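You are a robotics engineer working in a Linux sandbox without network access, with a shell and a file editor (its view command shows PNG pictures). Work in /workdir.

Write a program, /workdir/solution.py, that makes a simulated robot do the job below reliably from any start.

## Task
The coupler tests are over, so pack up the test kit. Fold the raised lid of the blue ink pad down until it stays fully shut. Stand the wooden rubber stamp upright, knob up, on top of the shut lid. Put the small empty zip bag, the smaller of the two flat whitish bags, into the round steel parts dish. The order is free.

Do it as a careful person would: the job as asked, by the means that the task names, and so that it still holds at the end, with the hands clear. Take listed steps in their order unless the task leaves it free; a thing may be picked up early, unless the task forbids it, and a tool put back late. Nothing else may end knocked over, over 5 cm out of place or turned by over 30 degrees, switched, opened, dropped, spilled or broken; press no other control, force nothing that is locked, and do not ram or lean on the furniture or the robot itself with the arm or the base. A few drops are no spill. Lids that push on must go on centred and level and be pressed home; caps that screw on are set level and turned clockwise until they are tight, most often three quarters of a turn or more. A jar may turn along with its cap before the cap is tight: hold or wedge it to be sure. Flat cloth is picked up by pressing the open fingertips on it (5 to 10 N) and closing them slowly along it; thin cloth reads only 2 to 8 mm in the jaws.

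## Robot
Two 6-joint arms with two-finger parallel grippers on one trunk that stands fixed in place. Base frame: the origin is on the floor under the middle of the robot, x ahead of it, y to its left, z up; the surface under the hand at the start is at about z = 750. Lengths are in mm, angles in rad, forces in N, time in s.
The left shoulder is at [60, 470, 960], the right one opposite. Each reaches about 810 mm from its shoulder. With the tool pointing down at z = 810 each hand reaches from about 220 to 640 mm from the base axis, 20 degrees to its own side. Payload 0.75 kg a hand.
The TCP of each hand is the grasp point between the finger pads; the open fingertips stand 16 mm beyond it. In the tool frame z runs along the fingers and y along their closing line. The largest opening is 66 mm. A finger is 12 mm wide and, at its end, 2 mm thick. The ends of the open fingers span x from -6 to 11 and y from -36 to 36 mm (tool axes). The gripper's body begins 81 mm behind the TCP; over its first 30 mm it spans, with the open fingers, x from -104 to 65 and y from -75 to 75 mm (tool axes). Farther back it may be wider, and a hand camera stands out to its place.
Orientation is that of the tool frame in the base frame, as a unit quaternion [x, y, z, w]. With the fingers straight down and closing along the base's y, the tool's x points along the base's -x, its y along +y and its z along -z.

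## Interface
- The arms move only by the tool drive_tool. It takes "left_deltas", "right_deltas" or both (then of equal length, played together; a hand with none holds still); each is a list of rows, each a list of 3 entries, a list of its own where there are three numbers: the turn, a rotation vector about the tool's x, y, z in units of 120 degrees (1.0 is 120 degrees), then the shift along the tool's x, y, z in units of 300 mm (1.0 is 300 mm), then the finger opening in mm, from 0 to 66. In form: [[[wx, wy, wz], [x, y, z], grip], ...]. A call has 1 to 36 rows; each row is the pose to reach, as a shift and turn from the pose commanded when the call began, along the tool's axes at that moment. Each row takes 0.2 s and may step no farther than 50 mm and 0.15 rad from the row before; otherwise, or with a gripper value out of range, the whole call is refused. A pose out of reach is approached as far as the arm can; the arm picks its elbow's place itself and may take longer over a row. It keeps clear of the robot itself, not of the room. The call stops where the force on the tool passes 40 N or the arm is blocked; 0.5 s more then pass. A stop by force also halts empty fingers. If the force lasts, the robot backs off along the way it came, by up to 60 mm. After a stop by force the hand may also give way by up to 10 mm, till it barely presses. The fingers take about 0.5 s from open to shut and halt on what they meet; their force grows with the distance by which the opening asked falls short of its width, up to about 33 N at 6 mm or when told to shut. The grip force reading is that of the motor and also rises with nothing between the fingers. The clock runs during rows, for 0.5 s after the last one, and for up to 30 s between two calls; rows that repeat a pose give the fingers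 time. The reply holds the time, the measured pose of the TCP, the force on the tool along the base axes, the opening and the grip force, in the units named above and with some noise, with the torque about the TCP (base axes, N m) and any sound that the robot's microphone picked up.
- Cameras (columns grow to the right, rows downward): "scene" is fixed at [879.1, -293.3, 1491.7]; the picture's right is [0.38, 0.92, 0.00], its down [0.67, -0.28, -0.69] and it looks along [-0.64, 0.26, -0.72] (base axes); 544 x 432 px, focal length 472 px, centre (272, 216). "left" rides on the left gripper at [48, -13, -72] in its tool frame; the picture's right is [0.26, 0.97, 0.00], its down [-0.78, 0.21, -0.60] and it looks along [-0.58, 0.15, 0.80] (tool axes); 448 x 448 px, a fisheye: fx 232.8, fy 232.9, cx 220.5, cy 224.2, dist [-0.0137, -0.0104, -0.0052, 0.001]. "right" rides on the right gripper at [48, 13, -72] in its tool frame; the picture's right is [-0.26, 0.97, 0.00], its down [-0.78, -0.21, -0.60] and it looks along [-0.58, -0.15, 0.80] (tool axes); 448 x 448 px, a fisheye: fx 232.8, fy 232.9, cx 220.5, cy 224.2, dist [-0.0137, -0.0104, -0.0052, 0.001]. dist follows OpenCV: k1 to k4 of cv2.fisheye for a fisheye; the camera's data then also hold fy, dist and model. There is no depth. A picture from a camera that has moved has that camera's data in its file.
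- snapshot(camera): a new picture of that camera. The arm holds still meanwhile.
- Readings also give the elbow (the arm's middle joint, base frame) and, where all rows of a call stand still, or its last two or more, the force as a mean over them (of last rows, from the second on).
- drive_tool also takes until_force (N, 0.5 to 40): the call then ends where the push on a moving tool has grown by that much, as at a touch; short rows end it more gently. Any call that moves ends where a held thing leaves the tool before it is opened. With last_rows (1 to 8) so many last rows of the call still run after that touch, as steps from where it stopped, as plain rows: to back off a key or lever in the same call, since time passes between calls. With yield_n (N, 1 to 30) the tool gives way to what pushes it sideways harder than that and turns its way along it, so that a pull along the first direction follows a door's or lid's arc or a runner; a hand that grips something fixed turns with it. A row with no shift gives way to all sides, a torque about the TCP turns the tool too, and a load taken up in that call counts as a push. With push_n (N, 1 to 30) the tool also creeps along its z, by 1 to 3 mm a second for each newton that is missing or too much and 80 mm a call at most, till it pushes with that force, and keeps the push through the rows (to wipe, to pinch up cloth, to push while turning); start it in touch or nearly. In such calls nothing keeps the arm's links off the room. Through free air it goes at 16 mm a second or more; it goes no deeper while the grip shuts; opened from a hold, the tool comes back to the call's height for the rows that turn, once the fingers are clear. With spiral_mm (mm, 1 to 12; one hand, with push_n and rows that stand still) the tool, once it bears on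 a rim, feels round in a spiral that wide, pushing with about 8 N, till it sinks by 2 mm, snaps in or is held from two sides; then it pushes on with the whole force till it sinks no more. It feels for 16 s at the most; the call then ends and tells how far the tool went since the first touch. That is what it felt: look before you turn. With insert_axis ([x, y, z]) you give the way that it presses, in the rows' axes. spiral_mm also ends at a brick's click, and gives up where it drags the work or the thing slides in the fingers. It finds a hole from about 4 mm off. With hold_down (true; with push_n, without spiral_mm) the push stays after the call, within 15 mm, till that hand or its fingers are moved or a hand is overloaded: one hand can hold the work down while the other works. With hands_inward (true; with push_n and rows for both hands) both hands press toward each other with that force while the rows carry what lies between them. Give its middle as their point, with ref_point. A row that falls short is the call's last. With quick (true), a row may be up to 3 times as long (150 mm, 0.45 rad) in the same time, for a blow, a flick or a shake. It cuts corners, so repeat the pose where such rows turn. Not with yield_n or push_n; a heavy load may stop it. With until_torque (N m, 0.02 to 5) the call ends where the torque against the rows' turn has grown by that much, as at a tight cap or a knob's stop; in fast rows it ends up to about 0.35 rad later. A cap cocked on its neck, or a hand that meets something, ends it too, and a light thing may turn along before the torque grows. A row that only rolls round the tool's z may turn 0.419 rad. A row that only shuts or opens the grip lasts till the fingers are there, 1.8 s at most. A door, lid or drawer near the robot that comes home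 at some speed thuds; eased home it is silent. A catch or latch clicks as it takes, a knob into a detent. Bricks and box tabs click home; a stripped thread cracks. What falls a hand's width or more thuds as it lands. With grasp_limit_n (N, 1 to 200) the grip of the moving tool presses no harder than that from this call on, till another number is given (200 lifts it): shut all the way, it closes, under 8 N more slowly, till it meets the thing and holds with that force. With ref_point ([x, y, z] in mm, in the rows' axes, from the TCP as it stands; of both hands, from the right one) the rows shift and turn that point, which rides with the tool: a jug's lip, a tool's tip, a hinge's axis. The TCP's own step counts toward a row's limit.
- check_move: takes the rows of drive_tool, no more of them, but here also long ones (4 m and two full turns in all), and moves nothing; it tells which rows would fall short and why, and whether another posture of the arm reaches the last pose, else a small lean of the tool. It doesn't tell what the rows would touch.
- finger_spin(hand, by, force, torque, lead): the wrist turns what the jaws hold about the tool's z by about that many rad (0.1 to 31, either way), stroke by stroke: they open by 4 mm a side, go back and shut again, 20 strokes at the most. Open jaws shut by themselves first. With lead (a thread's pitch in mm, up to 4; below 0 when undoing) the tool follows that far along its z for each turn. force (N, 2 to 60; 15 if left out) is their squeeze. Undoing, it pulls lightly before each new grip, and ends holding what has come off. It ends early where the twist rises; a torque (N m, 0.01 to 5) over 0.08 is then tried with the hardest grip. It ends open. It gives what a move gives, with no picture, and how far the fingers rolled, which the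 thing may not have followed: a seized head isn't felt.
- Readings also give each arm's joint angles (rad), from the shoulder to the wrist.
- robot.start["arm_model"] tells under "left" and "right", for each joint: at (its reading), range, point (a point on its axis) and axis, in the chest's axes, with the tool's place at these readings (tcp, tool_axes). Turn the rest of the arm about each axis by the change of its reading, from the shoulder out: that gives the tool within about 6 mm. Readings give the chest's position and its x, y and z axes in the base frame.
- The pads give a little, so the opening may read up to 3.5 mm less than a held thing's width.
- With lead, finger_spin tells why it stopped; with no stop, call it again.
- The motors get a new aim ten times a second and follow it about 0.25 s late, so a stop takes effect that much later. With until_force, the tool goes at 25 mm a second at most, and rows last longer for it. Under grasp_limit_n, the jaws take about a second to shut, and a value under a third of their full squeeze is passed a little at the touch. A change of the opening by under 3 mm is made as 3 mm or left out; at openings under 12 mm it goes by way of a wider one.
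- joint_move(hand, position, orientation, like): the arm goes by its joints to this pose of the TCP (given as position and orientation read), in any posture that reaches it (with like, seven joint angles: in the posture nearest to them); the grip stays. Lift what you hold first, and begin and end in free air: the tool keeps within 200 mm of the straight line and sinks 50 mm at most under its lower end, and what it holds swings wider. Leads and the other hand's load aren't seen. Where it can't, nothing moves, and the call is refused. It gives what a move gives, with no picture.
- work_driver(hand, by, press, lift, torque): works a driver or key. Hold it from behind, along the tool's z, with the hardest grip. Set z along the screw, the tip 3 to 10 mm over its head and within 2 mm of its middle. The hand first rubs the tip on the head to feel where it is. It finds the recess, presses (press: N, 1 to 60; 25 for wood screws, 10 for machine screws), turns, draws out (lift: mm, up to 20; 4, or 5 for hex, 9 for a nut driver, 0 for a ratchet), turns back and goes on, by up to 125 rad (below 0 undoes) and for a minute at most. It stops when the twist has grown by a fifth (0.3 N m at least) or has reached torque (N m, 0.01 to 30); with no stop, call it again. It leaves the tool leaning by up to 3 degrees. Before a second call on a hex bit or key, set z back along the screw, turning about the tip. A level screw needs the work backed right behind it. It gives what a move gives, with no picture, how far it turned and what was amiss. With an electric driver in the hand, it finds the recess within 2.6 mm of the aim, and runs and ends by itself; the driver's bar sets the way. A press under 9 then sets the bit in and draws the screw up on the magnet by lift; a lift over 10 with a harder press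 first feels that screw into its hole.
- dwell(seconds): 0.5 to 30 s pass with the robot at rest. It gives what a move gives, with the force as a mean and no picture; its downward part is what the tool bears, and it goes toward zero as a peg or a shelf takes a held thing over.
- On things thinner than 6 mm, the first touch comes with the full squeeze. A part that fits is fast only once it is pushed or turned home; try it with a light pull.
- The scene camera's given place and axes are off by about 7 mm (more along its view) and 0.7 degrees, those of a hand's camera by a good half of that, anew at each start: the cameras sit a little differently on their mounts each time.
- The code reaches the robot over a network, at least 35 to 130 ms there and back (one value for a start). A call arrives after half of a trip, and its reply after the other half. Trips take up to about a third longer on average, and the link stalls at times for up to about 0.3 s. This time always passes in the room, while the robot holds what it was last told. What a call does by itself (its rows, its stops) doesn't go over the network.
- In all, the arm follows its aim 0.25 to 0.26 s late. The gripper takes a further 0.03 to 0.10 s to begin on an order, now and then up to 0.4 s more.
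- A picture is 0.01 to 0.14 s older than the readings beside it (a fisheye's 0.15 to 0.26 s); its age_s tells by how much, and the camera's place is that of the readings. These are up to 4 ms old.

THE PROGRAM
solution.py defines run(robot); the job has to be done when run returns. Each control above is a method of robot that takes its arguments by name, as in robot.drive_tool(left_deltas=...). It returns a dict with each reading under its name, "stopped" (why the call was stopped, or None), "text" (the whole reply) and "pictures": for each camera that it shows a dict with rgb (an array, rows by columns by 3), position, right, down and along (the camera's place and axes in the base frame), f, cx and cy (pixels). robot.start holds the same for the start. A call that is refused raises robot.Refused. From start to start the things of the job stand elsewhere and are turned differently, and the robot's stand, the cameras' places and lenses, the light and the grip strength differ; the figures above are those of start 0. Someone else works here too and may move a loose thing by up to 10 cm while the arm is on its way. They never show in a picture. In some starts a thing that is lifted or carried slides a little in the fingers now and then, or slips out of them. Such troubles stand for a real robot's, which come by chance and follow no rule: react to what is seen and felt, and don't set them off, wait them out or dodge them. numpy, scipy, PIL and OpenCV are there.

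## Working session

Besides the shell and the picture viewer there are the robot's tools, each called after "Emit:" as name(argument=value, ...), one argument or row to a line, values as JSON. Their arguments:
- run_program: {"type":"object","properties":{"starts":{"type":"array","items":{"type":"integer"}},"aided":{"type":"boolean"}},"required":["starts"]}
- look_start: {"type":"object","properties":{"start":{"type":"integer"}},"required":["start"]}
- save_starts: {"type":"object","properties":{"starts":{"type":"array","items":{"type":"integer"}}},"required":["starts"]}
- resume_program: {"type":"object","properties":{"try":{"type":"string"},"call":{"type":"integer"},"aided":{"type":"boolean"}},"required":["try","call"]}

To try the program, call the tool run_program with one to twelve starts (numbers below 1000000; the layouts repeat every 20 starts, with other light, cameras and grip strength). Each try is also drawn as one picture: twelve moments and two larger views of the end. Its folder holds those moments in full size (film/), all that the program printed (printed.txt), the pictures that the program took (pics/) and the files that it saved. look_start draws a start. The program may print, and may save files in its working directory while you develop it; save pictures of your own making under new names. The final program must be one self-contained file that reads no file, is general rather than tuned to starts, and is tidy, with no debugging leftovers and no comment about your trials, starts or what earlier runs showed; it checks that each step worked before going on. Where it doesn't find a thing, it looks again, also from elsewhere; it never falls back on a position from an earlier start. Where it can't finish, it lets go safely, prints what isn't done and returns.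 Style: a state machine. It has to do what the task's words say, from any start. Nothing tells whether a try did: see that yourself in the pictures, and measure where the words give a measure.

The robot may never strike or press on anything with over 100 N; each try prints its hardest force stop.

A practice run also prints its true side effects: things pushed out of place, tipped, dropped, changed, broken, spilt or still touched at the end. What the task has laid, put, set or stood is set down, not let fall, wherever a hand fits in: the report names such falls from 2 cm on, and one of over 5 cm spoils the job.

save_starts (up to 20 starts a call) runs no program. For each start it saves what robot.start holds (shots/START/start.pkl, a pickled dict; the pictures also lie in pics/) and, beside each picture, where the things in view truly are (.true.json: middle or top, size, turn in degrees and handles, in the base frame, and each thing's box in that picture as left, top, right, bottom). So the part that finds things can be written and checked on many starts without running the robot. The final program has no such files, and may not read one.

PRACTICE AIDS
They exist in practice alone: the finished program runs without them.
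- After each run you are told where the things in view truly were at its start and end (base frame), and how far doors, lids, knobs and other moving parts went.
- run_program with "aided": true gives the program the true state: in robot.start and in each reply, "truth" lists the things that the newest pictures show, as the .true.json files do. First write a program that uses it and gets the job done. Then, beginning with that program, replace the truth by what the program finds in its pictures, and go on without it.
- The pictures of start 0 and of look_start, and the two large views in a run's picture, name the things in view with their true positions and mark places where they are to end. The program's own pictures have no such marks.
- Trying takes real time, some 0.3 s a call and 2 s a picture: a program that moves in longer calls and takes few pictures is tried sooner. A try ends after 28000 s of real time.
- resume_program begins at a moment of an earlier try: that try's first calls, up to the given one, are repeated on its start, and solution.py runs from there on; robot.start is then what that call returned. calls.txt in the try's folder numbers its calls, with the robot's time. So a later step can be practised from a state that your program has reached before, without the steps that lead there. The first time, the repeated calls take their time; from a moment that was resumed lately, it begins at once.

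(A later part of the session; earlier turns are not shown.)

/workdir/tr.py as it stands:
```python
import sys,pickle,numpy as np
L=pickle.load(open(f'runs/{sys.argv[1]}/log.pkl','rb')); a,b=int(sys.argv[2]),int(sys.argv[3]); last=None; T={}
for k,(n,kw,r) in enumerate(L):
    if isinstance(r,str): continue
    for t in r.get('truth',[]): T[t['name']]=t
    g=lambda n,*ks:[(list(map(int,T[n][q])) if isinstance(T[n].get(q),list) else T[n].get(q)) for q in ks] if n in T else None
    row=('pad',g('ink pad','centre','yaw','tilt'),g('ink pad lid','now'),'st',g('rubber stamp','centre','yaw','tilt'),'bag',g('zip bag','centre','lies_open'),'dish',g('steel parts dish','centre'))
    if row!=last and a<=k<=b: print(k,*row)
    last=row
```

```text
truly, at the end (base frame, mm): ink pad lid middle [414.0, 53.0, 766.0], turned to -0.0 degrees (shut 0.0, open 178.0); rubber stamp middle [416.0, 54.0, 806.0], turned -48.0 degrees; ink pad middle [414.0, 53.0, 757.0], turned 139.0 degrees; zip bag middle [282.0, -410.0, 770.0], its own corners [[259.0, -394.0, 765.0], [264.0, -434.0, 769.0], [299.0, -426.0, 770.0], [301.0, -387.0, 764.0]], 72% lying open; dish top [295.0, -406.0, 764.0], turned 161.0 degrees; steel parts dish middle [295.0, -406.0, 771.0], turned 161.0 degrees; sprue offcut middle [291.0, -389.0, 765.0], turned -162.0 degrees; test card middle [350.0, 750.0, 750.0], turned -84.0 degrees; small screwdriver middle [590.0, 405.0, 754.0], turned 28.0 degrees; model shunter middle [560.0, -685.0, 794.0], turned -90.0 degrees; leaflet bag middle [630.0, -420.0, 753.0], its own corners [[590.0, -379.0, 753.0], [586.0, -456.0, 753.0], [669.0, -462.0, 753.0], [674.0, -384.0, 753.0]], 100% lying open
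truly, parts that move: ink pad lid turns from 0 (shut) to 178 (open) degrees: 110.5 at the start, -0 to 110.5 on the way, -0 at the end; tweezers leg turns from 0 (shut) to 5 (open) degrees: -0 at the start, -0 to -0 on the way, -0 at the end; keyboard back arrow key slides from 0 (shut) to 4 (open) mm: -0 at the start, -0 to -0 on the way, -0 at the end; keyboard down arrow key slides from 0 (shut) to 4 (open) mm: -0 at the start, -0 to -0 on the way, -0 at the end; keyboard second ctrl key slides from 0 (shut) to 4 (open) mm: -0 at the start, -0 to -0 on the way, -0 at the end; keyboard forward arrow key slides from 0 (shut) to 4 (open) mm: -0 at the start, -0 to -0 on the way, -0 at the end; keyboard menu key slides from 0 (shut) to 4 (open) mm: -0 at the start, -0 to -0 on the way, -0 at the end; keyboard fn key slides from 0 (shut) to 4 (open) mm: -0 at the start, -0 to -0 on the way, -0 at the end
Done.

start 21: the program ran to its end; ended at 189 s after 116 calls; force stops 0; side effects: none; picture: runs/014_start21/film.png
truly, at the start (base frame, mm): ink pad lid middle [290.0, -45.0, 790.0], turned to 110.5 degrees (shut 0.0, open 178.0); rubber stamp middle [382.0, -148.0, 788.0], turned 171.0 degrees; ink pad middle [286.0, 10.0, 757.0], turned -176.0 degrees; zip bag middle [663.0, -152.0, 754.0], its own corners [[636.0, -129.0, 753.0], [644.0, -181.0, 754.0], [689.0, -174.0, 754.0], [682.0, -123.0, 753.0]], 100% lying open; dish top [401.0, -377.0, 764.0], turned 56.0 degrees; steel parts dish middle [401.0, -377.0, 771.0], turned 56.0 degrees; leaflet bag middle [630.0, -320.0, 753.0], its own corners [[590.0, -279.0, 753.0], [586.0, -356.0, 753.0], [669.0, -362.0, 753.0], [674.0, -284.0, 753.0]], 100% lying open; model shunter middle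 [560.0, -585.0, 794.0], turned -90.0 degrees; tweezers middle [553.0, 184.0, 757.0], turned -58.0 degrees; tweezers leg middle [555.0, 189.0, 757.0], turned to -0.0 degrees (shut 0.0, open 5.0); scratched height gauge middle [595.0, -31.0, 759.0], turned 180.0 degrees; speed knob middle [671.0, -612.0, 818.0], turned to 0.0 degrees (shut 0.0, open 270.0); black height gauge middle [579.0, -89.0, 763.0], turned -154.0 degrees; keyboard forward arrow key middle [765.0, -337.0, 773.0], slid to -0.0 (shut 0.0, open 4.0); keyboard down arrow key middle [767.0, -318.0, 773.0], slid to -0.0 (shut 0.0, open 4.0); keyboard back arrow key middle [769.0, -299.0, 773.0], slid to -0.0 (shut 0.0, open 4.0)
truly, at the end (base frame, mm): ink pad lid middle [288.0, 8.0, 766.0], turned to -0.0 degrees (shut 0.0, open 178.0); rubber stamp middle [286.0, 6.0, 806.0], turned -168.0 degrees; ink pad middle [288.0, 8.0, 757.0], turned -177.0 degrees; zip bag middle [388.0, -378.0, 769.0], its own corners [[384.0, -352.0, 767.0], [362.0, -396.0, 764.0], [407.0, -396.0, 764.0], [410.0, -362.0, 772.0]], 70% lying open; dish top [401.0, -377.0, 764.0], turned 56.0 degrees; steel parts dish middle [401.0, -377.0, 771.0], turned 56.0 degrees; model shunter middle [560.0, -585.0, 794.0], turned -90.0 degrees; tweezers middle [553.0, 184.0, 757.0], turned -58.0 degrees
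truly, parts that move: ink pad lid turns from 0 (shut) to 178 (open) degrees: 110.5 at the start, -0 to 110.5 on the way, -0 at the end; tweezers leg turns from 0 (shut) to 5 (open) degrees: -0 at the start, -0 to -0 on the way, -0 at the end; speed knob turns from 0 (shut) to 270 (open) degrees: 0 at the start, 0 to 0 on the way, 0 at the end; keyboard forward arrow key slides from 0 (shut) to 4 (open) mm: -0 at the start, -0 to -0 on the way, -0 at the end; keyboard down arrow key slides from 0 (shut) to 4 (open) mm: -0 at the start, -0 to -0 on the way, -0 at the end; keyboard back arrow key slides from 0 (shut) to 4 (open) mm: -0 at the start, -0 to -0 on the way, -0 at the end; keyboard second alt key slides from 0 (shut) to 4 (open) mm: -0 at the start, -0 to -0 on the way, -0 at the end; keyboard fn key slides from 0 (shut) to 4 (open) mm: -0 at the start, -0 to -0 on the way, -0 at the end
Done.

start 22: the program ran to its end; ended at 242 s after 126 calls; force stops 0; side effects: none; picture: runs/014_start22/film.png
truly, at the start (base frame, mm): ink pad lid middle [309.0, 148.0, 790.0], turned to 110.5 degrees (shut 0.0, open 178.0); rubber stamp middle [304.0, -24.0, 788.0], turned 71.0 degrees; ink pad middle [258.0, 169.0, 757.0], turned -112.0 degrees; zip bag middle [613.0, -102.0, 754.0], its own corners [[586.0, -79.0, 753.0], [594.0, -131.0, 754.0], [639.0, -124.0, 754.0], [632.0, -73.0, 753.0]], 100% lying open; dish top [322.0, -215.0, 764.0], turned -120.0 degrees; sprue offcut middle [308.0, -216.0, 765.0], turned -85.0 degrees; steel parts dish middle [322.0, -215.0, 771.0], turned -120.0 degrees; tweezers middle [503.0, 234.0, 757.0], turned -58.0 degrees; tweezers leg middle [505.0, 239.0, 757.0], turned to -0.0 degrees (shut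 0.0, open 5.0); black height gauge middle [529.0, -39.0, 763.0], turned -154.0 degrees; scratched height gauge middle [545.0, 19.0, 759.0], turned 180.0 degrees; studded height gauge middle [566.0, -16.0, 759.0], turned -82.0 degrees; grey height gauge middle [586.0, 26.0, 760.0], turned -53.0 degrees; brown height gauge middle [620.0, 29.0, 761.0], turned 0.0 degrees; blister pack middle [643.0, 119.0, 756.0], turned -96.0 degrees; leaflet bag middle [580.0, -270.0, 753.0], its own corners [[541.0, -229.0, 753.0], [536.0, -306.0, 753.0], [619.0, -312.0, 753.0], [624.0, -234.0, 753.0]], 100% lying open
truly, at the end (base frame, mm): ink pad lid middle [258.0, 169.0, 766.0], turned to -0.0 degrees (shut 0.0, open 178.0); rubber stamp middle [254.0, 172.0, 806.0], turned 79.0 degrees; ink pad middle [258.0, 169.0, 757.0], turned -112.0 degrees; zip bag middle [317.0, -217.0, 771.0], its own corners [[299.0, -206.0, 767.0], [302.0, -241.0, 776.0], [334.0, -232.0, 764.0], [330.0, -191.0, 768.0]], 57% lying open; dish top [322.0, -215.0, 764.0], turned -120.0 degrees; model shunter middle [510.0, -535.0, 794.0], turned -90.0 degrees; sprue offcut middle [307.0, -216.0, 765.0], turned -84.0 degrees; steel parts dish middle [322.0, -215.0, 771.0], turned -120.0 degrees; tweezers middle [503.0, 234.0, 757.0], turned -58.0 degrees; speed knob middle [621.0, -562.0, 818.0], turned to 0.0 degrees (shut 0.0, open 270.0); tweezers leg middle [505.0, 239.0, 757.0], turned to -0.0 degrees (shut 0.0, open 5.0); open wagon middle [510.0, -720.0, 785.0], turned -90.0 degrees; direction slider middle [601.0, -640.0, 815.0], slid to 18.0 (shut 0.0, open 18.0); cross screwdriver middle [620.0, 410.0, 765.0], turned -4.0 degrees; leaflet bag middle [580.0, -270.0, 753.0], its own corners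 [[541.0, -229.0, 753.0], [536.0, -306.0, 753.0], [619.0, -312.0, 753.0], [624.0, -234.0, 753.0]], 100% lying open; art brush middle [630.0, 480.0, 755.0], turned 7.0 degrees
truly, parts that move: ink pad lid turns from 0 (shut) to 178 (open) degrees: 110.5 at the start, -0 to 110.5 on the way, -0 at the end; tweezers leg turns from 0 (shut) to 5 (open) degrees: -0 at the start, -0 to -0 on the way, -0 at the end; model shunter axle turns from 0 (shut) to 360 (open) degrees: 0 at the start, 0 to 0 on the way, 0 at the end; speed knob turns from 0 (shut) to 270 (open) degrees: 0 at the start, 0 to 0 on the way, 0 at the end; model shunter axle turns from 0 (shut) to 360 (open) degrees: 0 at the start, 0 to 0 on the way, 0 at the end; model shunter axle turns from 0 (shut) to 360 (open) degrees: 0 at the start, 0 to 0 on the way, 0 at the end; direction slider slides from 0 (shut) to 18 (open) mm: 18 at the start, 18 to 18 on the way, 18 at the end; keyboard fn key slides from 0 (shut) to 4 (open) mm: -0 at the start, -0 to -0 on the way, -0 at the end
Done.

start 23: the program ran to its end; ended at 187 s after 107 calls; force stops 0; side effects: none; picture: runs/014_start23/film.png
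truly, at the start (base frame, mm): ink pad lid middle [347.0, 109.0, 790.0], turned to 110.5 degrees (shut 0.0, open 178.0); rubber stamp middle [379.0, -139.0, 788.0], turned 62.0 degrees; ink pad middle [341.0, 54.0, 757.0], turned -6.0 degrees; zip bag middle [663.0, -152.0, 754.0], its own corners [[636.0, -129.0, 753.0], [644.0, -181.0, 754.0], [689.0, -174.0, 754.0], [682.0, -123.0, 753.0]], 100% lying open; dish top [313.0, -397.0, 764.0], turned -51.0 degrees; sprue offcut middle [316.0, -382.0, 765.0], turned -31.0 degrees; steel parts dish middle [313.0, -397.0, 771.0], turned -51.0 degrees; sprue offcut middle [309.0, -411.0, 765.0], turned -16.0 degrees; leaflet bag middle [630.0, -320.0, 753.0], its own corners [[590.0, -279.0, 753.0], [586.0, -356.0, 753.0], [669.0, -362.0, 753.0], [674.0, -284.0, 753.0]], 100% lying open; tweezers middle [553.0, 184.0, 757.0], turned -58.0 degrees; tweezers leg middle [555.0, 189.0, 757.0], turned to -0.0 degrees (shut 0.0, open 5.0); black height gauge middle [579.0, -89.0, 763.0], turned -154.0 degrees; scratched height gauge middle [595.0, -31.0, 759.0], turned 180.0 degrees; studded height gauge middle [616.0, -66.0, 759.0], turned -82.0 degrees; grey height gauge middle [636.0, -24.0, 760.0], turned -53.0 degrees; brown height gauge middle [670.0, -21.0, 761.0], turned 0.0 degrees
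truly, at the end (base frame, mm): ink pad lid middle [343.0, 56.0, 766.0], turned to -0.0 degrees (shut 0.0, open 178.0); rubber stamp middle [343.0, 58.0, 806.0], turned 84.0 degrees; ink pad middle [343.0, 56.0, 757.0], turned -7.0 degrees; zip bag middle [306.0, -398.0, 771.0], its own corners [[297.0, -379.0, 764.0], [288.0, -421.0, 773.0], [324.0, -413.0, 764.0], [324.0, -377.0, 776.0]], 58% lying open; dish top [313.0, -397.0, 764.0], turned -51.0 degrees; steel parts dish middle [313.0, -397.0, 771.0], turned -51.0 degrees; model shunter middle [560.0, -585.0, 794.0], turned -90.0 degrees; small screwdriver middle [590.0, 505.0, 754.0], turned 28.0 degrees; tweezers middle [553.0, 184.0, 757.0], turned -58.0 degrees
truly, parts that move: ink pad lid turns from 0 (shut) to 178 (open) degrees: 110.5 at the start, -0 to 110.5 on the way, -0 at the end; tweezers leg turns from 0 (shut) to 5 (open) degrees: -0 at the start, -0 to -0 on the way, -0 at the end; keyboard second alt key slides from 0 (shut) to 4 (open) mm: -0 at the start, -0 to -0 on the way, -0 at the end; open wagon axle turns from 0 (shut) to 360 (open) degrees: -0 at the start, -0 to -0 on the way, -0 at the end; direction slider slides from 0 (shut) to 18 (open) mm: 18 at the start, 18 to 18 on the way, 18 at the end; model shunter axle turns from 0 (shut) to 360 (open) degrees: 0 at the start, 0 to 0 on the way, 0 at the end
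Done.

start 24: the program ran to its end; ended at 195 s after 113 calls; force stops 0; side effects: none; picture: runs/014_start24/film.png
truly, at the start (base frame, mm): ink pad lid middle [460.0, 75.0, 790.0], turned to 110.5 degrees (shut 0.0, open 178.0); rubber stamp middle [301.0, -40.0, 788.0], turned 118.0 degrees; ink pad middle [410.0, 98.0, 757.0], turned -114.0 degrees; zip bag middle [663.0, -152.0, 754.0], its own corners [[636.0, -129.0, 753.0], [644.0, -181.0, 754.0], [689.0, -174.0, 754.0], [682.0, -123.0, 753.0]], 100% lying open; dish top [401.0, -304.0, 764.0], turned 5.0 degrees; sprue offcut middle [390.0, -293.0, 765.0], turned 25.0 degrees; steel parts dish middle [401.0, -304.0, 771.0], turned 5.0 degrees; sprue offcut middle [410.0, -315.0, 765.0], turned 40.0 degrees; black height gauge middle [579.0, -89.0, 763.0], turned -154.0 degrees; studded height gauge middle [616.0, -66.0, 759.0], turned -82.0 degrees; scratched height gauge middle [595.0, -31.0, 759.0], turned 180.0 degrees; tweezers middle [553.0, 184.0, 757.0], turned -58.0 degrees; tweezers leg middle [555.0, 189.0, 757.0], turned to -0.0 degrees (shut 0.0, open 5.0); leaflet bag middle [630.0, -320.0, 753.0], its own corners [[590.0, -279.0, 753.0], [586.0, -356.0, 753.0], [669.0, -362.0, 753.0], [674.0, -284.0, 753.0]], 100% lying open; grey height gauge middle [636.0, -24.0, 760.0], turned -53.0 degrees; brown height gauge middle [670.0, -21.0, 761.0], turned 0.0 degrees
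truly, at the end (base frame, mm): ink pad lid middle [412.0, 95.0, 766.0], turned to -0.0 degrees (shut 0.0, open 178.0); rubber stamp middle [411.0, 97.0, 806.0], turned 136.0 degrees; ink pad middle [412.0, 95.0, 757.0], turned -114.0 degrees; zip bag middle [390.0, -308.0, 771.0], its own corners [[372.0, -291.0, 766.0], [373.0, -333.0, 769.0], [411.0, -320.0, 764.0], [407.0, -285.0, 772.0]], 60% lying open; dish top [401.0, -304.0, 764.0], turned 5.0 degrees; steel parts dish middle [401.0, -304.0, 771.0], turned 5.0 degrees; model shunter middle [560.0, -585.0, 794.0], turned -90.0 degrees; small screwdriver middle [590.0, 505.0, 754.0], turned 28.0 degrees; tweezers middle [553.0, 184.0, 757.0], turned -58.0 degrees
truly, parts that move: ink pad lid turns from 0 (shut) to 178 (open) degrees: 110.5 at the start, -0 to 110.5 on the way, -0 at the end; tweezers leg turns from 0 (shut) to 5 (open) degrees: -0 at the start, -0 to -0 on the way, -0 at the end; keyboard second alt key slides from 0 (shut) to 4 (open) mm: -0 at the start, -0 to -0 on the way, -0 at the end; keyboard fn key slides from 0 (shut) to 4 (open) mm: -0 at the start, -0 to -0 on the way, -0 at the end; keyboard back arrow key slides from 0 (shut) to 4 (open) mm: -0 at the start, -0 to -0 on the way, -0 at the end; keyboard second ctrl key slides from 0 (shut) to 4 (open) mm: -0 at the start, -0 to -0 on the way, -0 at the end; model shunter axle turns from 0 (shut) to 360 (open) degrees: 0 at the start, 0 to 0 on the way, 0 at the end; model shunter axle turns from 0 (shut) to 360 (open) degrees: 0 at the start, 0 to 0 on the way, 0 at the end
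Done.

start 25: the program ran to its end; ended at 221 s after 117 calls; force stops 0; side effects: none; picture: runs/014_start25/film.png
truly, at the start (base frame, mm): ink pad lid middle [286.0, 18.0, 790.0], turned to 110.5 degrees (shut 0.0, open 178.0); rubber stamp middle [332.0, -5.0, 788.0], turned 164.0 degrees; ink pad middle [277.0, 73.0, 757.0], turned -171.0 degrees; zip bag middle [663.0, -152.0, 754.0], its own corners [[636.0, -129.0, 753.0], [644.0, -181.0, 754.0], [689.0, -174.0, 754.0], [682.0, -123.0, 753.0]], 100% lying open; dish top [336.0, -299.0, 764.0], turned 138.0 degrees; sprue offcut middle [338.0, -285.0, 765.0], turned 173.0 degrees; steel parts dish middle [336.0, -299.0, 771.0], turned 138.0 degrees; sprue offcut middle [335.0, -315.0, 765.0], turned 158.0 degrees; black height gauge middle [579.0, -89.0, 763.0], turned -154.0 degrees; tweezers middle [553.0, 184.0, 757.0], turned -58.0 degrees; tweezers leg middle [555.0, 189.0, 757.0], turned to -0.0 degrees (shut 0.0, open 5.0); studded height gauge middle [616.0, -66.0, 759.0], turned -82.0 degrees; scratched height gauge middle [595.0, -31.0, 759.0], turned 180.0 degrees; leaflet bag middle [630.0, -320.0, 753.0], its own corners [[590.0, -279.0, 753.0], [586.0, -356.0, 753.0], [669.0, -362.0, 753.0], [674.0, -284.0, 753.0]], 100% lying open; grey height gauge middle [636.0, -24.0, 760.0], turned -53.0 degrees; brown height gauge middle [670.0, -21.0, 761.0], turned 0.0 degrees
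truly, at the end (base frame, mm): ink pad lid middle [277.0, 73.0, 766.0], turned to -0.0 degrees (shut 0.0, open 178.0); rubber stamp middle [276.0, 71.0, 806.0], turned 163.0 degrees; ink pad middle [277.0, 73.0, 757.0], turned -171.0 degrees; zip bag middle [323.0, -309.0, 771.0], its own corners [[302.0, -300.0, 764.0], [310.0, -333.0, 773.0], [338.0, -323.0, 764.0], [333.0, -282.0, 772.0]], 54% lying open; dish top [336.0, -299.0, 764.0], turned 138.0 degrees; steel parts dish middle [336.0, -299.0, 771.0], turned 138.0 degrees; model shunter middle [560.0, -585.0, 794.0], turned -90.0 degrees
truly, parts that move: ink pad lid turns from 0 (shut) to 178 (open) degrees: 110.5 at the start, 0 to 110.5 on the way, -0 at the end; tweezers leg turns from 0 (shut) to 5 (open) degrees: -0 at the start, -0 to -0 on the way, -0 at the end; keyboard second alt key slides from 0 (shut) to 4 (open) mm: -0 at the start, -0 to -0 on the way, -0 at the end; keyboard fn key slides from 0 (shut) to 4 (open) mm: -0 at the start, -0 to -0 on the way, -0 at the end; model shunter axle turns from 0 (shut) to 360 (open) degrees: 0 at the start, 0 to 0 on the way, 0 at the end; model shunter axle turns from 0 (shut) to 360 (open) degrees: 0 at the start, 0 to 0 on the way, 0 at the end
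Done.

start 27: the program ran to its end; ended at 205 s after 116 calls; force stops 0; side effects: none; picture: runs/014_start27/film.png
truly, at the start (base frame, mm): ink pad lid middle [367.0, 90.0, 790.0], turned to 110.5 degrees (shut 0.0, open 178.0); rubber stamp middle [267.0, -60.0, 788.0], turned -166.0 degrees; ink pad middle [336.0, 136.0, 757.0], turned -146.0 degrees; zip bag middle [613.0, -102.0, 754.0], its own corners [[586.0, -79.0, 753.0], [594.0, -131.0, 754.0], [639.0, -124.0, 754.0], [632.0, -72.0, 753.0]], 100% lying open; dish top [322.0, -231.0, 764.0], turned -111.0 degrees; steel parts dish middle [322.0, -231.0, 771.0], turned -111.0 degrees; sprue offcut middle [308.0, -234.0, 765.0], turned -76.0 degrees; tweezers middle [503.0, 234.0, 757.0], turned -58.0 degrees; tweezers leg middle [505.0, 239.0, 757.0], turned to -0.0 degrees (shut 0.0, open 5.0); black height gauge middle [529.0, -38.0, 763.0], turned -154.0 degrees; scratched height gauge middle [545.0, 19.0, 759.0], turned 180.0 degrees; studded height gauge middle [566.0, -16.0, 759.0], turned -82.0 degrees; grey height gauge middle [586.0, 26.0, 760.0], turned -53.0 degrees; blister pack middle [643.0, 119.0, 756.0], turned -96.0 degrees; brown height gauge middle [620.0, 30.0, 761.0], turned 0.0 degrees; leaflet bag middle [580.0, -270.0, 753.0], its own corners [[541.0, -228.0, 753.0], [536.0, -306.0, 753.0], [619.0, -312.0, 753.0], [624.0, -234.0, 753.0]], 100% lying open
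truly, at the end (base frame, mm): ink pad lid middle [343.0, 210.0, 766.0], turned to -0.0 degrees (shut 0.0, open 178.0); rubber stamp middle [342.0, 211.0, 806.0], turned -135.0 degrees; ink pad middle [343.0, 210.0, 757.0], turned -164.0 degrees; zip bag middle [310.0, -238.0, 770.0], its own corners [[292.0, -219.0, 766.0], [300.0, -267.0, 765.0], [333.0, -244.0, 764.0], [320.0, -214.0, 779.0]], 65% lying open; dish top [322.0, -231.0, 764.0], turned -111.0 degrees; model shunter middle [510.0, -535.0, 794.0], turned -90.0 degrees; sprue offcut middle [308.0, -234.0, 765.0], turned -76.0 degrees; steel parts dish middle [322.0, -231.0, 771.0], turned -111.0 degrees; small screwdriver middle [540.0, 555.0, 754.0], turned 28.0 degrees; tweezers middle [503.0, 234.0, 757.0], turned -58.0 degrees; speed knob middle [621.0, -562.0, 818.0], turned to 0.0 degrees (shut 0.0, open 270.0); open wagon middle [510.0, -720.0, 785.0], turned -90.0 degrees; tweezers leg middle [505.0, 239.0, 757.0], turned to -0.0 degrees (shut 0.0, open 5.0); direction slider middle [601.0, -640.0, 815.0], slid to 18.0 (shut 0.0, open 18.0); cross screwdriver middle [620.0, 410.0, 765.0], turned -4.0 degrees; leaflet bag middle [580.0, -270.0, 753.0], its own corners [[541.0, -228.0, 753.0], [536.0, -306.0, 753.0], [619.0, -312.0, 753.0], [624.0, -234.0, 753.0]], 100% lying open
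truly, parts that move: ink pad lid turns from 0 (shut) to 178 (open) degrees: 110.5 at the start, -0 to 113 on the way, -0 at the end; tweezers leg turns from 0 (shut) to 5 (open) degrees: -0 at the start, -0 to -0 on the way, -0 at the end; speed knob turns from 0 (shut) to 270 (open) degrees: 0 at the start, 0 to 0 on the way, 0 at the end; keyboard second alt key slides from 0 (shut) to 4 (open) mm: -0 at the start, -0 to -0 on the way, -0 at the end; keyboard fn key slides from 0 (shut) to 4 (open) mm: -0 at the start, -0 to -0 on the way, -0 at the end; keyboard menu key slides from 0 (shut) to 4 (open) mm: -0 at the start, -0 to -0 on the way, -0 at the end; model shunter axle turns from 0 (shut) to 360 (open) degrees: 0 at the start, 0 to 0 on the way, 0 at the end; direction slider slides from 0 (shut) to 18 (open) mm: 18 at the start, 18 to 18 on the way, 18 at the end
reach_lid: the ink pad is not in sight
reach_lid: the ink pad has moved
Done.

start 28: the program ran to its end; ended at 233 s after 129 calls; force stops 0; side effects: ink pad was pushed out of place; picture: runs/014_start28/film.png
truly, at the start (base frame, mm): ink pad lid middle [258.0, 222.0, 790.0], turned to 110.5 degrees (shut 0.0, open 178.0); rubber stamp middle [309.0, -108.0, 788.0], turned -66.0 degrees; ink pad middle [295.0, 181.0, 757.0], turned 42.0 degrees; zip bag middle [613.0, -152.0, 754.0], its own corners [[586.0, -129.0, 753.0], [594.0, -181.0, 754.0], [639.0, -174.0, 754.0], [632.0, -123.0, 753.0]], 100% lying open; dish top [299.0, -399.0, 764.0], turned 73.0 degrees; tweezers middle [503.0, 184.0, 757.0], turned -58.0 degrees; black height gauge middle [529.0, -89.0, 763.0], turned -154.0 degrees; tweezers leg middle [505.0, 189.0, 757.0], turned to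 -0.0 degrees (shut 0.0, open 5.0); scratched height gauge middle [545.0, -31.0, 759.0], turned 180.0 degrees; studded height gauge middle [566.0, -66.0, 759.0], turned -82.0 degrees; sprue offcut middle [313.0, -395.0, 765.0], turned 108.0 degrees; whisker coupler middle [565.0, -9.0, 760.0], turned 95.0 degrees; steel parts dish middle [299.0, -399.0, 771.0], turned 73.0 degrees; sprue offcut middle [285.0, -405.0, 765.0], turned 93.0 degrees; grey height gauge middle [586.0, -24.0, 760.0], turned -53.0 degrees; coupler box middle [583.0, 4.0, 754.0], turned -132.0 degrees
truly, at the end (base frame, mm): ink pad lid middle [314.0, 87.0, 766.0], turned to -0.0 degrees (shut 0.0, open 178.0); rubber stamp middle [317.0, 90.0, 806.0], turned -56.0 degrees; ink pad middle [314.0, 87.0, 757.0], turned 23.0 degrees; zip bag middle [285.0, -397.0, 769.0], its own corners [[279.0, -372.0, 764.0], [261.0, -417.0, 764.0], [305.0, -413.0, 764.0], [306.0, -380.0, 773.0]], 72% lying open; dish top [299.0, -399.0, 764.0], turned 73.0 degrees; steel parts dish middle [299.0, -399.0, 771.0], turned 73.0 degrees; model shunter middle [510.0, -585.0, 794.0], turned -90.0 degrees; speed knob middle [621.0, -612.0, 818.0], turned to 0.0 degrees (shut 0.0, open 270.0); cross screwdriver middle [620.0, 360.0, 765.0], turned -4.0 degrees; leaflet bag middle [580.0, -320.0, 753.0], its own corners [[540.0, -279.0, 753.0], [536.0, -356.0, 753.0], [619.0, -362.0, 753.0], [624.0, -284.0, 753.0]], 100% lying open; tweezers middle [503.0, 184.0, 757.0], turned -58.0 degrees; tweezers leg middle [505.0, 189.0, 757.0], turned to -0.0 degrees (shut 0.0, open 5.0); open wagon middle [510.0, -770.0, 785.0], turned -90.0 degrees; art brush middle [630.0, 430.0, 755.0], turned 7.0 degrees
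truly, parts that move: ink pad lid turns from 0 (shut) to 178 (open) degrees: 110.5 at the start, -0 to 113.7 on the way, -0 at the end; tweezers leg turns from 0 (shut) to 5 (open) degrees: -0 at the start, -0 to -0 on the way, -0 at the end; keyboard space key slides from 0 (shut) to 4 (open) mm: -0 at the start, -0 to -0 on the way, -0 at the end; keyboard forward arrow key slides from 0 (shut) to 4 (open) mm: -0 at the start, -0 to -0 on the way, -0 at the end; keyboard down arrow key slides from 0 (shut) to 4 (open) mm: -0 at the start, -0 to -0 on the way, -0 at the end; direction slider slides from 0 (shut) to 18 (open) mm: 18 at the start, 18 to 18 on the way, 18 at the end; open wagon axle turns from 0 (shut) to 360 (open) degrees: -0 at the start, -0 to -0 on the way, -0 at the end; model shunter axle turns from 0 (shut) to 360 (open) degrees: 0 at the start, 0 to 0 on the way, 0 at the end
reach_lid: the ink pad is not in sight
reach_lid: the ink pad has moved
reach_bag: the zip bag is not in sight
Done.

start 29: the program ran to its end; ended at 134 s after 108 calls; force stops 0; side effects: none; picture: runs/014_start29/film.png
truly, at the start (base frame, mm): ink pad lid middle [257.0, -166.0, 790.0], turned to 110.5 degrees (shut 0.0, open 178.0); rubber stamp middle [334.0, -5.0, 788.0], turned -75.0 degrees; ink pad middle [247.0, -112.0, 757.0], turned -170.0 degrees; zip bag middle [613.0, -202.0, 754.0], its own corners [[586.0, -179.0, 753.0], [594.0, -231.0, 754.0], [639.0, -224.0, 754.0], [632.0, -172.0, 753.0]], 100% lying open; dish top [271.0, -295.0, 764.0], turned -87.0 degrees; model shunter middle [510.0, -635.0, 794.0], turned -90.0 degrees; sprue offcut middle [259.0, -304.0, 765.0], turned -52.0 degrees; sprue offcut middle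 [283.0, -284.0, 765.0], turned -67.0 degrees; steel parts dish middle [271.0, -295.0, 771.0], turned -87.0 degrees; leaflet bag middle [580.0, -370.0, 753.0], its own corners [[541.0, -328.0, 753.0], [536.0, -406.0, 753.0], [619.0, -412.0, 753.0], [624.0, -334.0, 753.0]], 100% lying open; speed knob middle [621.0, -662.0, 818.0], turned to 0.0 degrees (shut 0.0, open 270.0); tweezers middle [503.0, 134.0, 757.0], turned -58.0 degrees; tweezers leg middle [505.0, 139.0, 757.0], turned to -0.0 degrees (shut 0.0, open 5.0); scratched height gauge middle [545.0, -81.0, 759.0], turned 180.0 degrees; black height gauge middle [529.0, -138.0, 763.0], turned -154.0 degrees; keyboard forward arrow key middle [716.0, -387.0, 773.0], slid to -0.0 (shut 0.0, open 4.0)
truly, at the end (base frame, mm): ink pad lid middle [247.0, -112.0, 769.0], turned to 4.4 degrees (shut 0.0, open 178.0); rubber stamp middle [334.0, -5.0, 788.0], turned -75.0 degrees; ink pad middle [247.0, -111.0, 757.0], turned -171.0 degrees; zip bag middle [613.0, -202.0, 754.0], its own corners [[586.0, -179.0, 753.0], [594.0, -231.0, 754.0], [639.0, -224.0, 754.0], [632.0, -172.0, 753.0]], 100% lying open; dish top [271.0, -295.0, 764.0], turned -87.0 degrees; sprue offcut middle [283.0, -284.0, 765.0], turned -67.0 degrees; steel parts dish middle [271.0, -295.0, 771.0], turned -87.0 degrees; sprue offcut middle [259.0, -304.0, 765.0], turned -52.0 degrees; black height gauge middle [529.0, -138.0, 763.0], turned -154.0 degrees; scratched height gauge middle [545.0, -81.0, 759.0], turned 180.0 degrees; studded height gauge middle [566.0, -116.0, 759.0], turned -82.0 degrees; plastic coupler middle [570.0, -45.0, 757.0], turned -100.0 degrees; grey height gauge middle [586.0, -74.0, 760.0], turned -53.0 degrees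; coupler box middle [583.0, -46.0, 754.0], turned -132.0 degrees; tweezers middle [503.0, 134.0, 757.0], turned -58.0 degrees; tweezers leg middle [505.0, 139.0, 757.0], turned to -0.0 degrees (shut 0.0, open 5.0)
truly, parts that move: ink pad lid turns from 0 (shut) to 178 (open) degrees: 110.5 at the start, 4.4 to 110.5 on the way, 4.4 at the end; speed knob turns from 0 (shut) to 270 (open) degrees: 0 at the start, 0 to 0 on the way, 0 at the end; tweezers leg turns from 0 (shut) to 5 (open) degrees: -0 at the start, -0 to -0 on the way, -0 at the end; keyboard forward arrow key slides from 0 (shut) to 4 (open) mm: -0 at the start, -0 to -0 on the way, -0 at the end; keyboard down arrow key slides from 0 (shut) to 4 (open) mm: -0 at the start, -0 to -0 on the way, -0 at the end; keyboard back arrow key slides from 0 (shut) to 4 (open) mm: -0 at the start, -0 to -0 on the way, -0 at the end
press_lid: the right arm was stopped: it fell short
recover: the right arm was stopped: it fell short
recover: the right arm was stopped: it fell short
recover: the right arm was stopped: it fell short
recover: the right arm was stopped: it fell short
recover: the right arm was stopped: it fell short
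recover: the right arm was stopped: it fell short
recover: the right arm was stopped: it fell short
recover: the right arm was stopped: it fell short
recover: the right arm was stopped: it fell short
recover: the right arm was stopped: it fell short
recover: the right arm was stopped: it fell short
recover: the right arm was stopped: it fell short
recover: the right arm was stopped: it fell short
recover: the right arm was stopped: it fell short
recover: the right arm was stopped: it fell short
recover: the right arm was stopped: it fell short
recover: the right arm was stopped: it fell short
recover: the right arm was stopped: it fell short
recover: the right arm was stopped: it fell short
recover: the right arm was stopped: it fell short
recover: the right arm was stopped: it fell short
recover: the right arm was stopped: it fell short
recover: the right arm was stopped: it fell short
recover: the right arm was stopped: it fell short
recover: the right arm was stopped: it fell short
recover: the right arm was stopped: it fell short
recover: the right arm was stopped: it fell short
recover: the right arm was stopped: it fell short
recover: the right arm was stopped: it fell short
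recover: the right arm was stopped: it fell short
recover: the right arm was stopped: it fell short
recover: the right arm was stopped: it fell short
recover: the right arm was stopped: it fell short
recover: the right arm was stopped: it fell short
recover: the right arm was stopped: it fell short
recover: the right arm was stopped: it fell short
recover: the right arm was stopped: it fell short
recover: the right arm was stopped: it fell short
recover: the right arm was stopped: it fell short
Not done: the lid of the ink pad is not shut; the stamp does not stand on the shut lid; the zip bag is not in the dish
```

```bash
cd /workdir && sed 's/  */ /g' runs/014_start28/out.txt | sed -n '11,50p' | cut -c1-170; python3 tr.py 014_start28 0 200 | cut -c1-150 | awk '{k=$3$4$5$7$10$11$12$16$17} k!=l{print} {l=k}'
```

```text
0 > zip bag search 0.7 [ 618. -153. 753.] [12. 0. 0. 0.] err [0. 0. 0.]
0 == choose right
0 == search right
0 == reach_lid right
1 r 16 [ 279.7 -469.7 999.8] gap 65.9 F [11.8 0.6 5.5]
1 miss [-0.3 0.3 -0.2] [-1. -0.6 0.1] sides [-1 -1 1 0 -1 -1] extra [0 0 0 0 0 0]
2 l 32 [271.7 206.5 919.3] gap 65.9 F [ 8.7 -12. -1.2]
2 miss [1.1 1.2 0.3] [ 0. 0. -0.] sides [-1 -1 1 -1 -1 -1] extra [0 0 0 0 0 0]
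3 > ink pad refind 0.81 [303.2 173.7 750. ] [ 39.9 0. 0. 116.9] err [-4.1 1.2 4.9]
4 l 7 [235.5 254.1 850.4] gap 0.0 F [ 1.4 -0.8 6.4]
4 miss [-0.6 0. 1.8] [-0.3 0.4 0.1] sides [ 1 1 1 -1 -1 1] extra [0 0 0 0 0 0]
5 > ink pad refind 0.87 [293.6 177.4 750. ] [ 39.1 0. 0. 108.4] err [ 2.3 1.8 -4.5]
6 l 8 [234.1 250.4 812.5] gap 0.0 F [ 1.1 -1.8 6.8]
6 miss [ 0.8 -1.3 2.4] [-0.4 0.5 0.2] sides [ 1 1 1 -1 -1 1] extra [0 0 0 0 0 0]
7 > ink pad search none
7 > ink pad refind none
7 !! the ink pad is not in sight
7 == recover left
8 l 10 [232.9 250.9 912.1] gap 0.0 F [ 0.9 -1.1 -9.7]
8 miss [-1.2 0.5 -2.6] [ 0.3 -0.6 -0.1] sides [ 1 -1 -1 1 1 -1] extra [ 1 9 -1 -4 2 8]
8 == choose left
8 == search left
8 == reach_lid left
9 l 8 [270.8 206.3 919.5] gap 65.9 F [-8.1 9.4 -2. ]
9 miss [-0.1 0.9 0.8] [-0. 0.2 -0.2] sides [-1 1 -1 -1 1 -1] extra [0 0 0 0 0 0]
10 > ink pad search 0.97 [308.7 94.1 750. ] [ 22.1 0. 0. 111.3] err [0.8 0.5 0.5]
10 > ink pad refind 0.97 [308.7 94.1 750. ] [ 22.1 0. 0. 111.3] err [0.8 0.5 0.5]
10 !! the ink pad has moved
10 == recover left
10 == choose left
10 == search left
10 == reach_lid left
11 l 36 [288.8 144.1 919.4] gap 65.9 F [-7.2 13. -1.4]
12 l 12 [294.3 127.6 918.4] gap 65.9 F [-6.7 11.5 -0.9]
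12 miss [-0.8 0.1 0.2] [-0. -0.2 0.1] sides [ 1 1 -1 1 1 1] extra [0 0 0 0 0 0]
13 > ink pad refind 0.94 [312.2 93.7 750. ] [ 22.1 0. 0. 112.3] err [ 1.3 -0.5 -0. ]
14 l 6 [274. 184.8 856. ] gap 0.0 F [ 7.7 -11.8 -4.9]
14 miss [-1.2 0. 0.1] [-0. 0.1 0.1] sides [-1 -1 1 1 -1 -1] extra [0 0 0 0 0 0]
15 > ink pad refind 0.95 [307. 89.3 750. ] [ 21.2 0. 0. 111.5] err [-1. 0. 0.8]
16 l 10 [269.9 182. 804.5] gap 0.0 F [-1.4 3.8 4.1]
0 pad [[295, 181, 757], 42.0, 0] [110.5] st [[309, -108, 788], -66.0, 0] bag [[613, -152, 754], 1.0] dish [[299, -399, 771]]
6 pad [[311, 92, 757], 24.0, 0] [113.7] st [[309, -108, 788], -66.0, 0] bag [[613, -152, 754], 1.0] dish [[299, -399, 771]]
19 pad [[311, 91, 757], 24.0, 0] [111.7] st [[309, -108, 788], -66.0, 0] bag [[613, -152, 754], 1.0] dish [[299, -399, 771]]
21 pad [[311, 90, 757], 23.0, 0] [104.4] st [[309, -108, 788], -66.0, 0] bag [[613, -152, 754], 1.0] dish [[299, -399, 771]]
24 pad [[312, 90, 757], 23.0, 0] [95.1] st [[309, -108, 788], -66.0, 0] bag [[613, -152, 754], 1.0] dish [[299, -399, 771]]
47 pad [[312, 89, 757], 23.0, 0] [-0.0] st [[309, -108, 788], -66.0, 0] bag [[613, -152, 754], 1.0] dish [[299, -399, 771]]
48 pad [[313, 88, 757], 23.0, 0] [-0.0] st [[309, -108, 788], -66.0, 0] bag [[613, -152, 754], 1.0] dish [[299, -399, 771]]
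50 pad [[313, 87, 757], 23.0, 0] [-0.0] st [[309, -108, 788], -66.0, 0] bag [[613, -152, 754], 1.0] dish [[299, -399, 771]]
62 pad [[313, 87, 757], 23.0, 0] [-0.0] st [[311, -107, 822], -66.0, 1] bag [[613, -152, 754], 1.0] dish [[299, -399, 771]]
63 pad [[313, 87, 757], 23.0, 0] [-0.0] st [[312, 94, 837], -56.0, 1] bag [[613, -152, 754], 1.0] dish [[299, -399, 771]]
65 pad [[313, 87, 757], 23.0, 0] [-0.0] st [[316, 88, 818], -56.0, 1] bag [[613, -152, 754], 1.0] dish [[299, -399, 771]]
66 pad [[313, 87, 757], 23.0, 0] [-0.0] st [[312, 84, 813], -56.0, 1] bag [[613, -152, 754], 1.0] dish [[299, -399, 771]]
68 pad [[313, 87, 757], 23.0, 0] [-0.0] st [[315, 87, 811], -56.0, 1] bag [[613, -152, 754], 1.0] dish [[299, -399, 771]]
69 pad [[313, 87, 757], 23.0, 0] [-0.0] st [[316, 88, 810], -56.0, 2] bag [[613, -152, 754], 1.0] dish [[299, -399, 771]]
70 pad [[313, 87, 757], 23.0, 0] [-0.0] st [[317, 88, 809], -56.0, 2] bag [[613, -152, 754], 1.0] dish [[299, -399, 771]]
71 pad [[313, 87, 757], 23.0, 0] [-0.0] st [[316, 88, 807], -56.0, 2] bag [[613, -152, 754], 1.0] dish [[299, -399, 771]]
72 pad [[314, 87, 757], 23.0, 0] [-0.0] st [[317, 88, 807], -56.0, 2] bag [[613, -152, 754], 1.0] dish [[299, -399, 771]]
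73 pad [[314, 87, 757], 23.0, 0] [-0.0] st [[317, 89, 807], -56.0, 2] bag [[613, -152, 754], 1.0] dish [[299, -399, 771]]
76 pad [[314, 87, 757], 23.0, 0] [-0.0] st [[317, 90, 806], -56.0, 0] bag [[613, -152, 754], 1.0] dish [[299, -399, 771]]
102 pad [[314, 87, 757], 23.0, 0] [-0.0] st [[317, 90, 806], -56.0, 0] bag [[613, -151, 753], 1.0] dish [[299, -399, 771]]
103 pad [[314, 87, 757], 23.0, 0] [-0.0] st [[317, 90, 806], -56.0, 0] bag [[615, -151, 753], 1.0] dish [[299, -399, 771]]
104 pad [[314, 87, 757], 23.0, 0] [-0.0] st [[317, 90, 806], -56.0, 0] bag [[615, -150, 753], 1.0] dish [[299, -399, 771]]
105 pad [[314, 87, 757], 23.0, 0] [-0.0] st [[317, 90, 806], -56.0, 0] bag [[617, -149, 753], 1.0] dish [[299, -399, 771]]
108 pad [[314, 87, 757], 23.0, 0] [-0.0] st [[317, 90, 806], -56.0, 0] bag [[619, -149, 755], 0.98] dish [[299, -399, 771]]
109 pad [[314, 87, 757], 23.0, 0] [-0.0] st [[317, 90, 806], -56.0, 0] bag [[619, -150, 756], 0.79] dish [[299, -399, 771]]
110 pad [[314, 87, 757], 23.0, 0] [-0.0] st [[317, 90, 806], -56.0, 0] bag [[619, -148, 757], 0.67] dish [[299, -399, 771]]
111 pad [[314, 87, 757], 23.0, 0] [-0.0] st [[317, 90, 806], -56.0, 0] bag [[620, -147, 757], 0.52] dish [[299, -399, 771]]
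112 pad [[314, 87, 757], 23.0, 0] [-0.0] st [[317, 90, 806], -56.0, 0] bag [[621, -149, 785], 0.48] dish [[299, -399, 771]]
113 pad [[314, 87, 757], 23.0, 0] [-0.0] st [[317, 90, 806], -56.0, 0] bag [[300, -399, 843], 0.4] dish [[299, -399, 771]]
115 pad [[314, 87, 757], 23.0, 0] [-0.0] st [[317, 90, 806], -56.0, 0] bag [[285, -395, 822], 0.41] dish [[299, -399, 771]]
117 pad [[314, 87, 757], 23.0, 0] [-0.0] st [[317, 90, 806], -56.0, 0] bag [[285, -396, 775], 0.44] dish [[299, -399, 771]]
118 pad [[314, 87, 757], 23.0, 0] [-0.0] st [[317, 90, 806], -56.0, 0] bag [[284, -396, 775], 0.44] dish [[299, -399, 771]]
119 pad [[314, 87, 757], 23.0, 0] [-0.0] st [[317, 90, 806], -56.0, 0] bag [[284, -397, 769], 0.65] dish [[299, -399, 771]]
120 pad [[314, 87, 757], 23.0, 0] [-0.0] st [[317, 90, 806], -56.0, 0] bag [[285, -397, 769], 0.72] dish [[299, -399, 771]]
```

```bash
cd /workdir && sed 's/  */ /g' runs/014_start29/out.txt | sed -n '11,125p' | grep -v miss | cut -c1-230 | sed -n '1,12p;36,75p'
```

```text
0 > zip bag search 0.81 [ 616.5 -190.5 753. ] [6. 0. 0. 0.] err [0. 0. 0.]
0 == choose right
0 == search right
0 == reach_lid right
1 l 16 [ 278.9 470.9 1000.4] gap 66.0 F [11.6 -0.8 5.3]
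2 r 19 [ 249.7 -139.6 915.3] gap 66.0 F [ -5.9 -10.9 0.7]
3 > ink pad refind 0.87 [ 242.5 -110.5 750. ] [191.8 0. 0. 110.4] err [-0.9 -1.3 -1.8]
4 r 6 [ 221.5 -214.5 858.7] gap 0.0 F [ 5.8 11.5 -4. ]
5 > ink pad refind 0.86 [ 241.2 -113. 750. ] [191.8 0. 0. 109.2] err [-1.2 -0.2 1.8]
6 r 10 [ 221.7 -216. 807.8] gap 0.0 F [0.2 1.7 7. ]
7 r 4 [ 218.1 -211.1 808.4] gap 0.0 F [ 1.5 0.3 -8.5]
8 > ink pad refind 0.9 [ 242.4 -111.3 750. ] [191.6 0. 0. 110.1] err [ 0.8 0.4 -0.9]
30 r 5 [ 202.3 -115.8 807.3] gap 0.0 F [ -5.2 -10.2 4. ]
31 r 5 [ 203.3 -113.9 803.2] gap 0.0 F [-3. -8.8 4.7]
32 r 5 [ 201.7 -113. 798.6] gap 0.0 F [ -3.6 -10. 4.6]
33 r 5 [ 201.7 -112.7 798.7] gap 0.0 F [-3.1 -9. 4. ]
34 r 4 [ 201.8 -112.5 798.7] gap 0.0 F [-3.4 -7.9 4.8]
35 r 5 [ 201.8 -112.3 798.7] gap 0.0 F [-1.8 -8.6 5.6]
36 r 6 [ 201.4 -112.5 798.7] gap 0.0 F [-0.2 -3.1 0.7]
36 == press_lid right
37 r 3 [ 198.6 -116.6 799.5] gap 0.0 F [ 2.6 3.6 -9. ]
38 r 3 [ 198.6 -116.4 799.7] gap 0.0 F [ 3. 5.7 -7.9]
39 r 3 [ 198.4 -115.8 799.7] gap 0.0 F [ 2.5 5.3 -3.9]
40 r 3 [ 198.7 -114.9 799.9] gap 0.0 F [ 1.4 1.3 -1.6]
41 r 3 [ 199.3 -113.7 800. ] gap 0.0 F [0.2 0.1 0.2]
42 r 3 [ 199.8 -112.9 799.9] gap 0.0 F [0.8 0.8 1.9]
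43 r 3 [ 199.9 -112. 799.9] gap 0.0 F [-0.4 -1. 3.1]
44 r 3 [ 200.2 -111.2 799.6] gap 0.0 F [0.5 0.6 4.4]
45 r 3 [ 200.1 -111.3 799.5] gap 0.0 F [0.1 0.4 4.2]
46 r 3 [ 200.1 -111.4 799.3] gap 0.0 F [0.1 0.1 4. ]
47 r 3 [ 200. -111.5 799.2] gap 0.0 F [0.1 0. 3.7]
48 r 3 [ 200. -111.5 799.1] gap 0.0 F [-0.2 -0.4 3.8]
49 r 3 [ 199.9 -111.6 799.1] gap 0.0 F [-0.2 -0.5 3.3]
50 r 3 [ 199.8 -111.6 799. ] gap 0.0 F [ 0.2 -0.6 3.1]
51 r 3 [ 199.8 -111.6 798.9] gap 0.0 F [ 0.2 -0.7 3. ]
52 r 3 [ 199.8 -111.7 798.8] gap 0.0 F [-0.3 -0.3 2.8]
53 r 3 [ 199.9 -111.6 798.8] gap 0.0 F [-2.6 -4.9 2.5]
54 r 3 [ 199.9 -111.5 798.8] gap 0.0 F [-2. -4.1 2.5]
55 r 3 [ 200. -111.4 798.7] gap 0.0 F [-2.2 -4. 2.5]
56 r 3 [ 200.4 -111.2 798.6] gap 0.0 F [-1.9 -2.5 4.5]
57 r 3 [ 200.5 -111.3 798.5] gap 0.0 F [-1.7 -1.2 5.1]
58 r 3 [ 200.5 -111.3 798.4] gap 0.0 F [-1.8 -1.4 5. ]
59 r 3 [ 200.6 -111.4 798.2] gap 0.0 F [-1.6 -1.4 5. ]
60 r 3 [ 200.7 -111.4 798.1] gap 0.0 F [-1.7 -1.6 5. ]
61 r 3 [ 200.8 -111.1 797.1] gap 0.0 F [-2.1 -2.8 5.2]
62 r 3 [ 200.9 -111.1 796.6] gap 0.0 F [-2.6 -4.1 6.1]
63 r 3 [ 201.3 -111.1 796.7] gap 0.0 F [-2.2 -4. 5.3]
64 r 3 [ 201.2 -110.9 795.6] gap 0.0 F [-2.9 -4. 5.8]
65 r 3 [ 201.5 -111. 794.8] gap 0.0 F [-2.6 -4.2 5.5]
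66 r 3 [ 201.6 -110.9 794.7] gap 0.0 F [-2.5 -4.1 5.4]
67 r 3 [ 202.4 -111.5 791.4] gap 0.0 F [-3. -4.7 5.7]
68 r 3 [ 202.6 -111.4 791.2] gap 0.0 F [-3.3 -6. 5.6]
```

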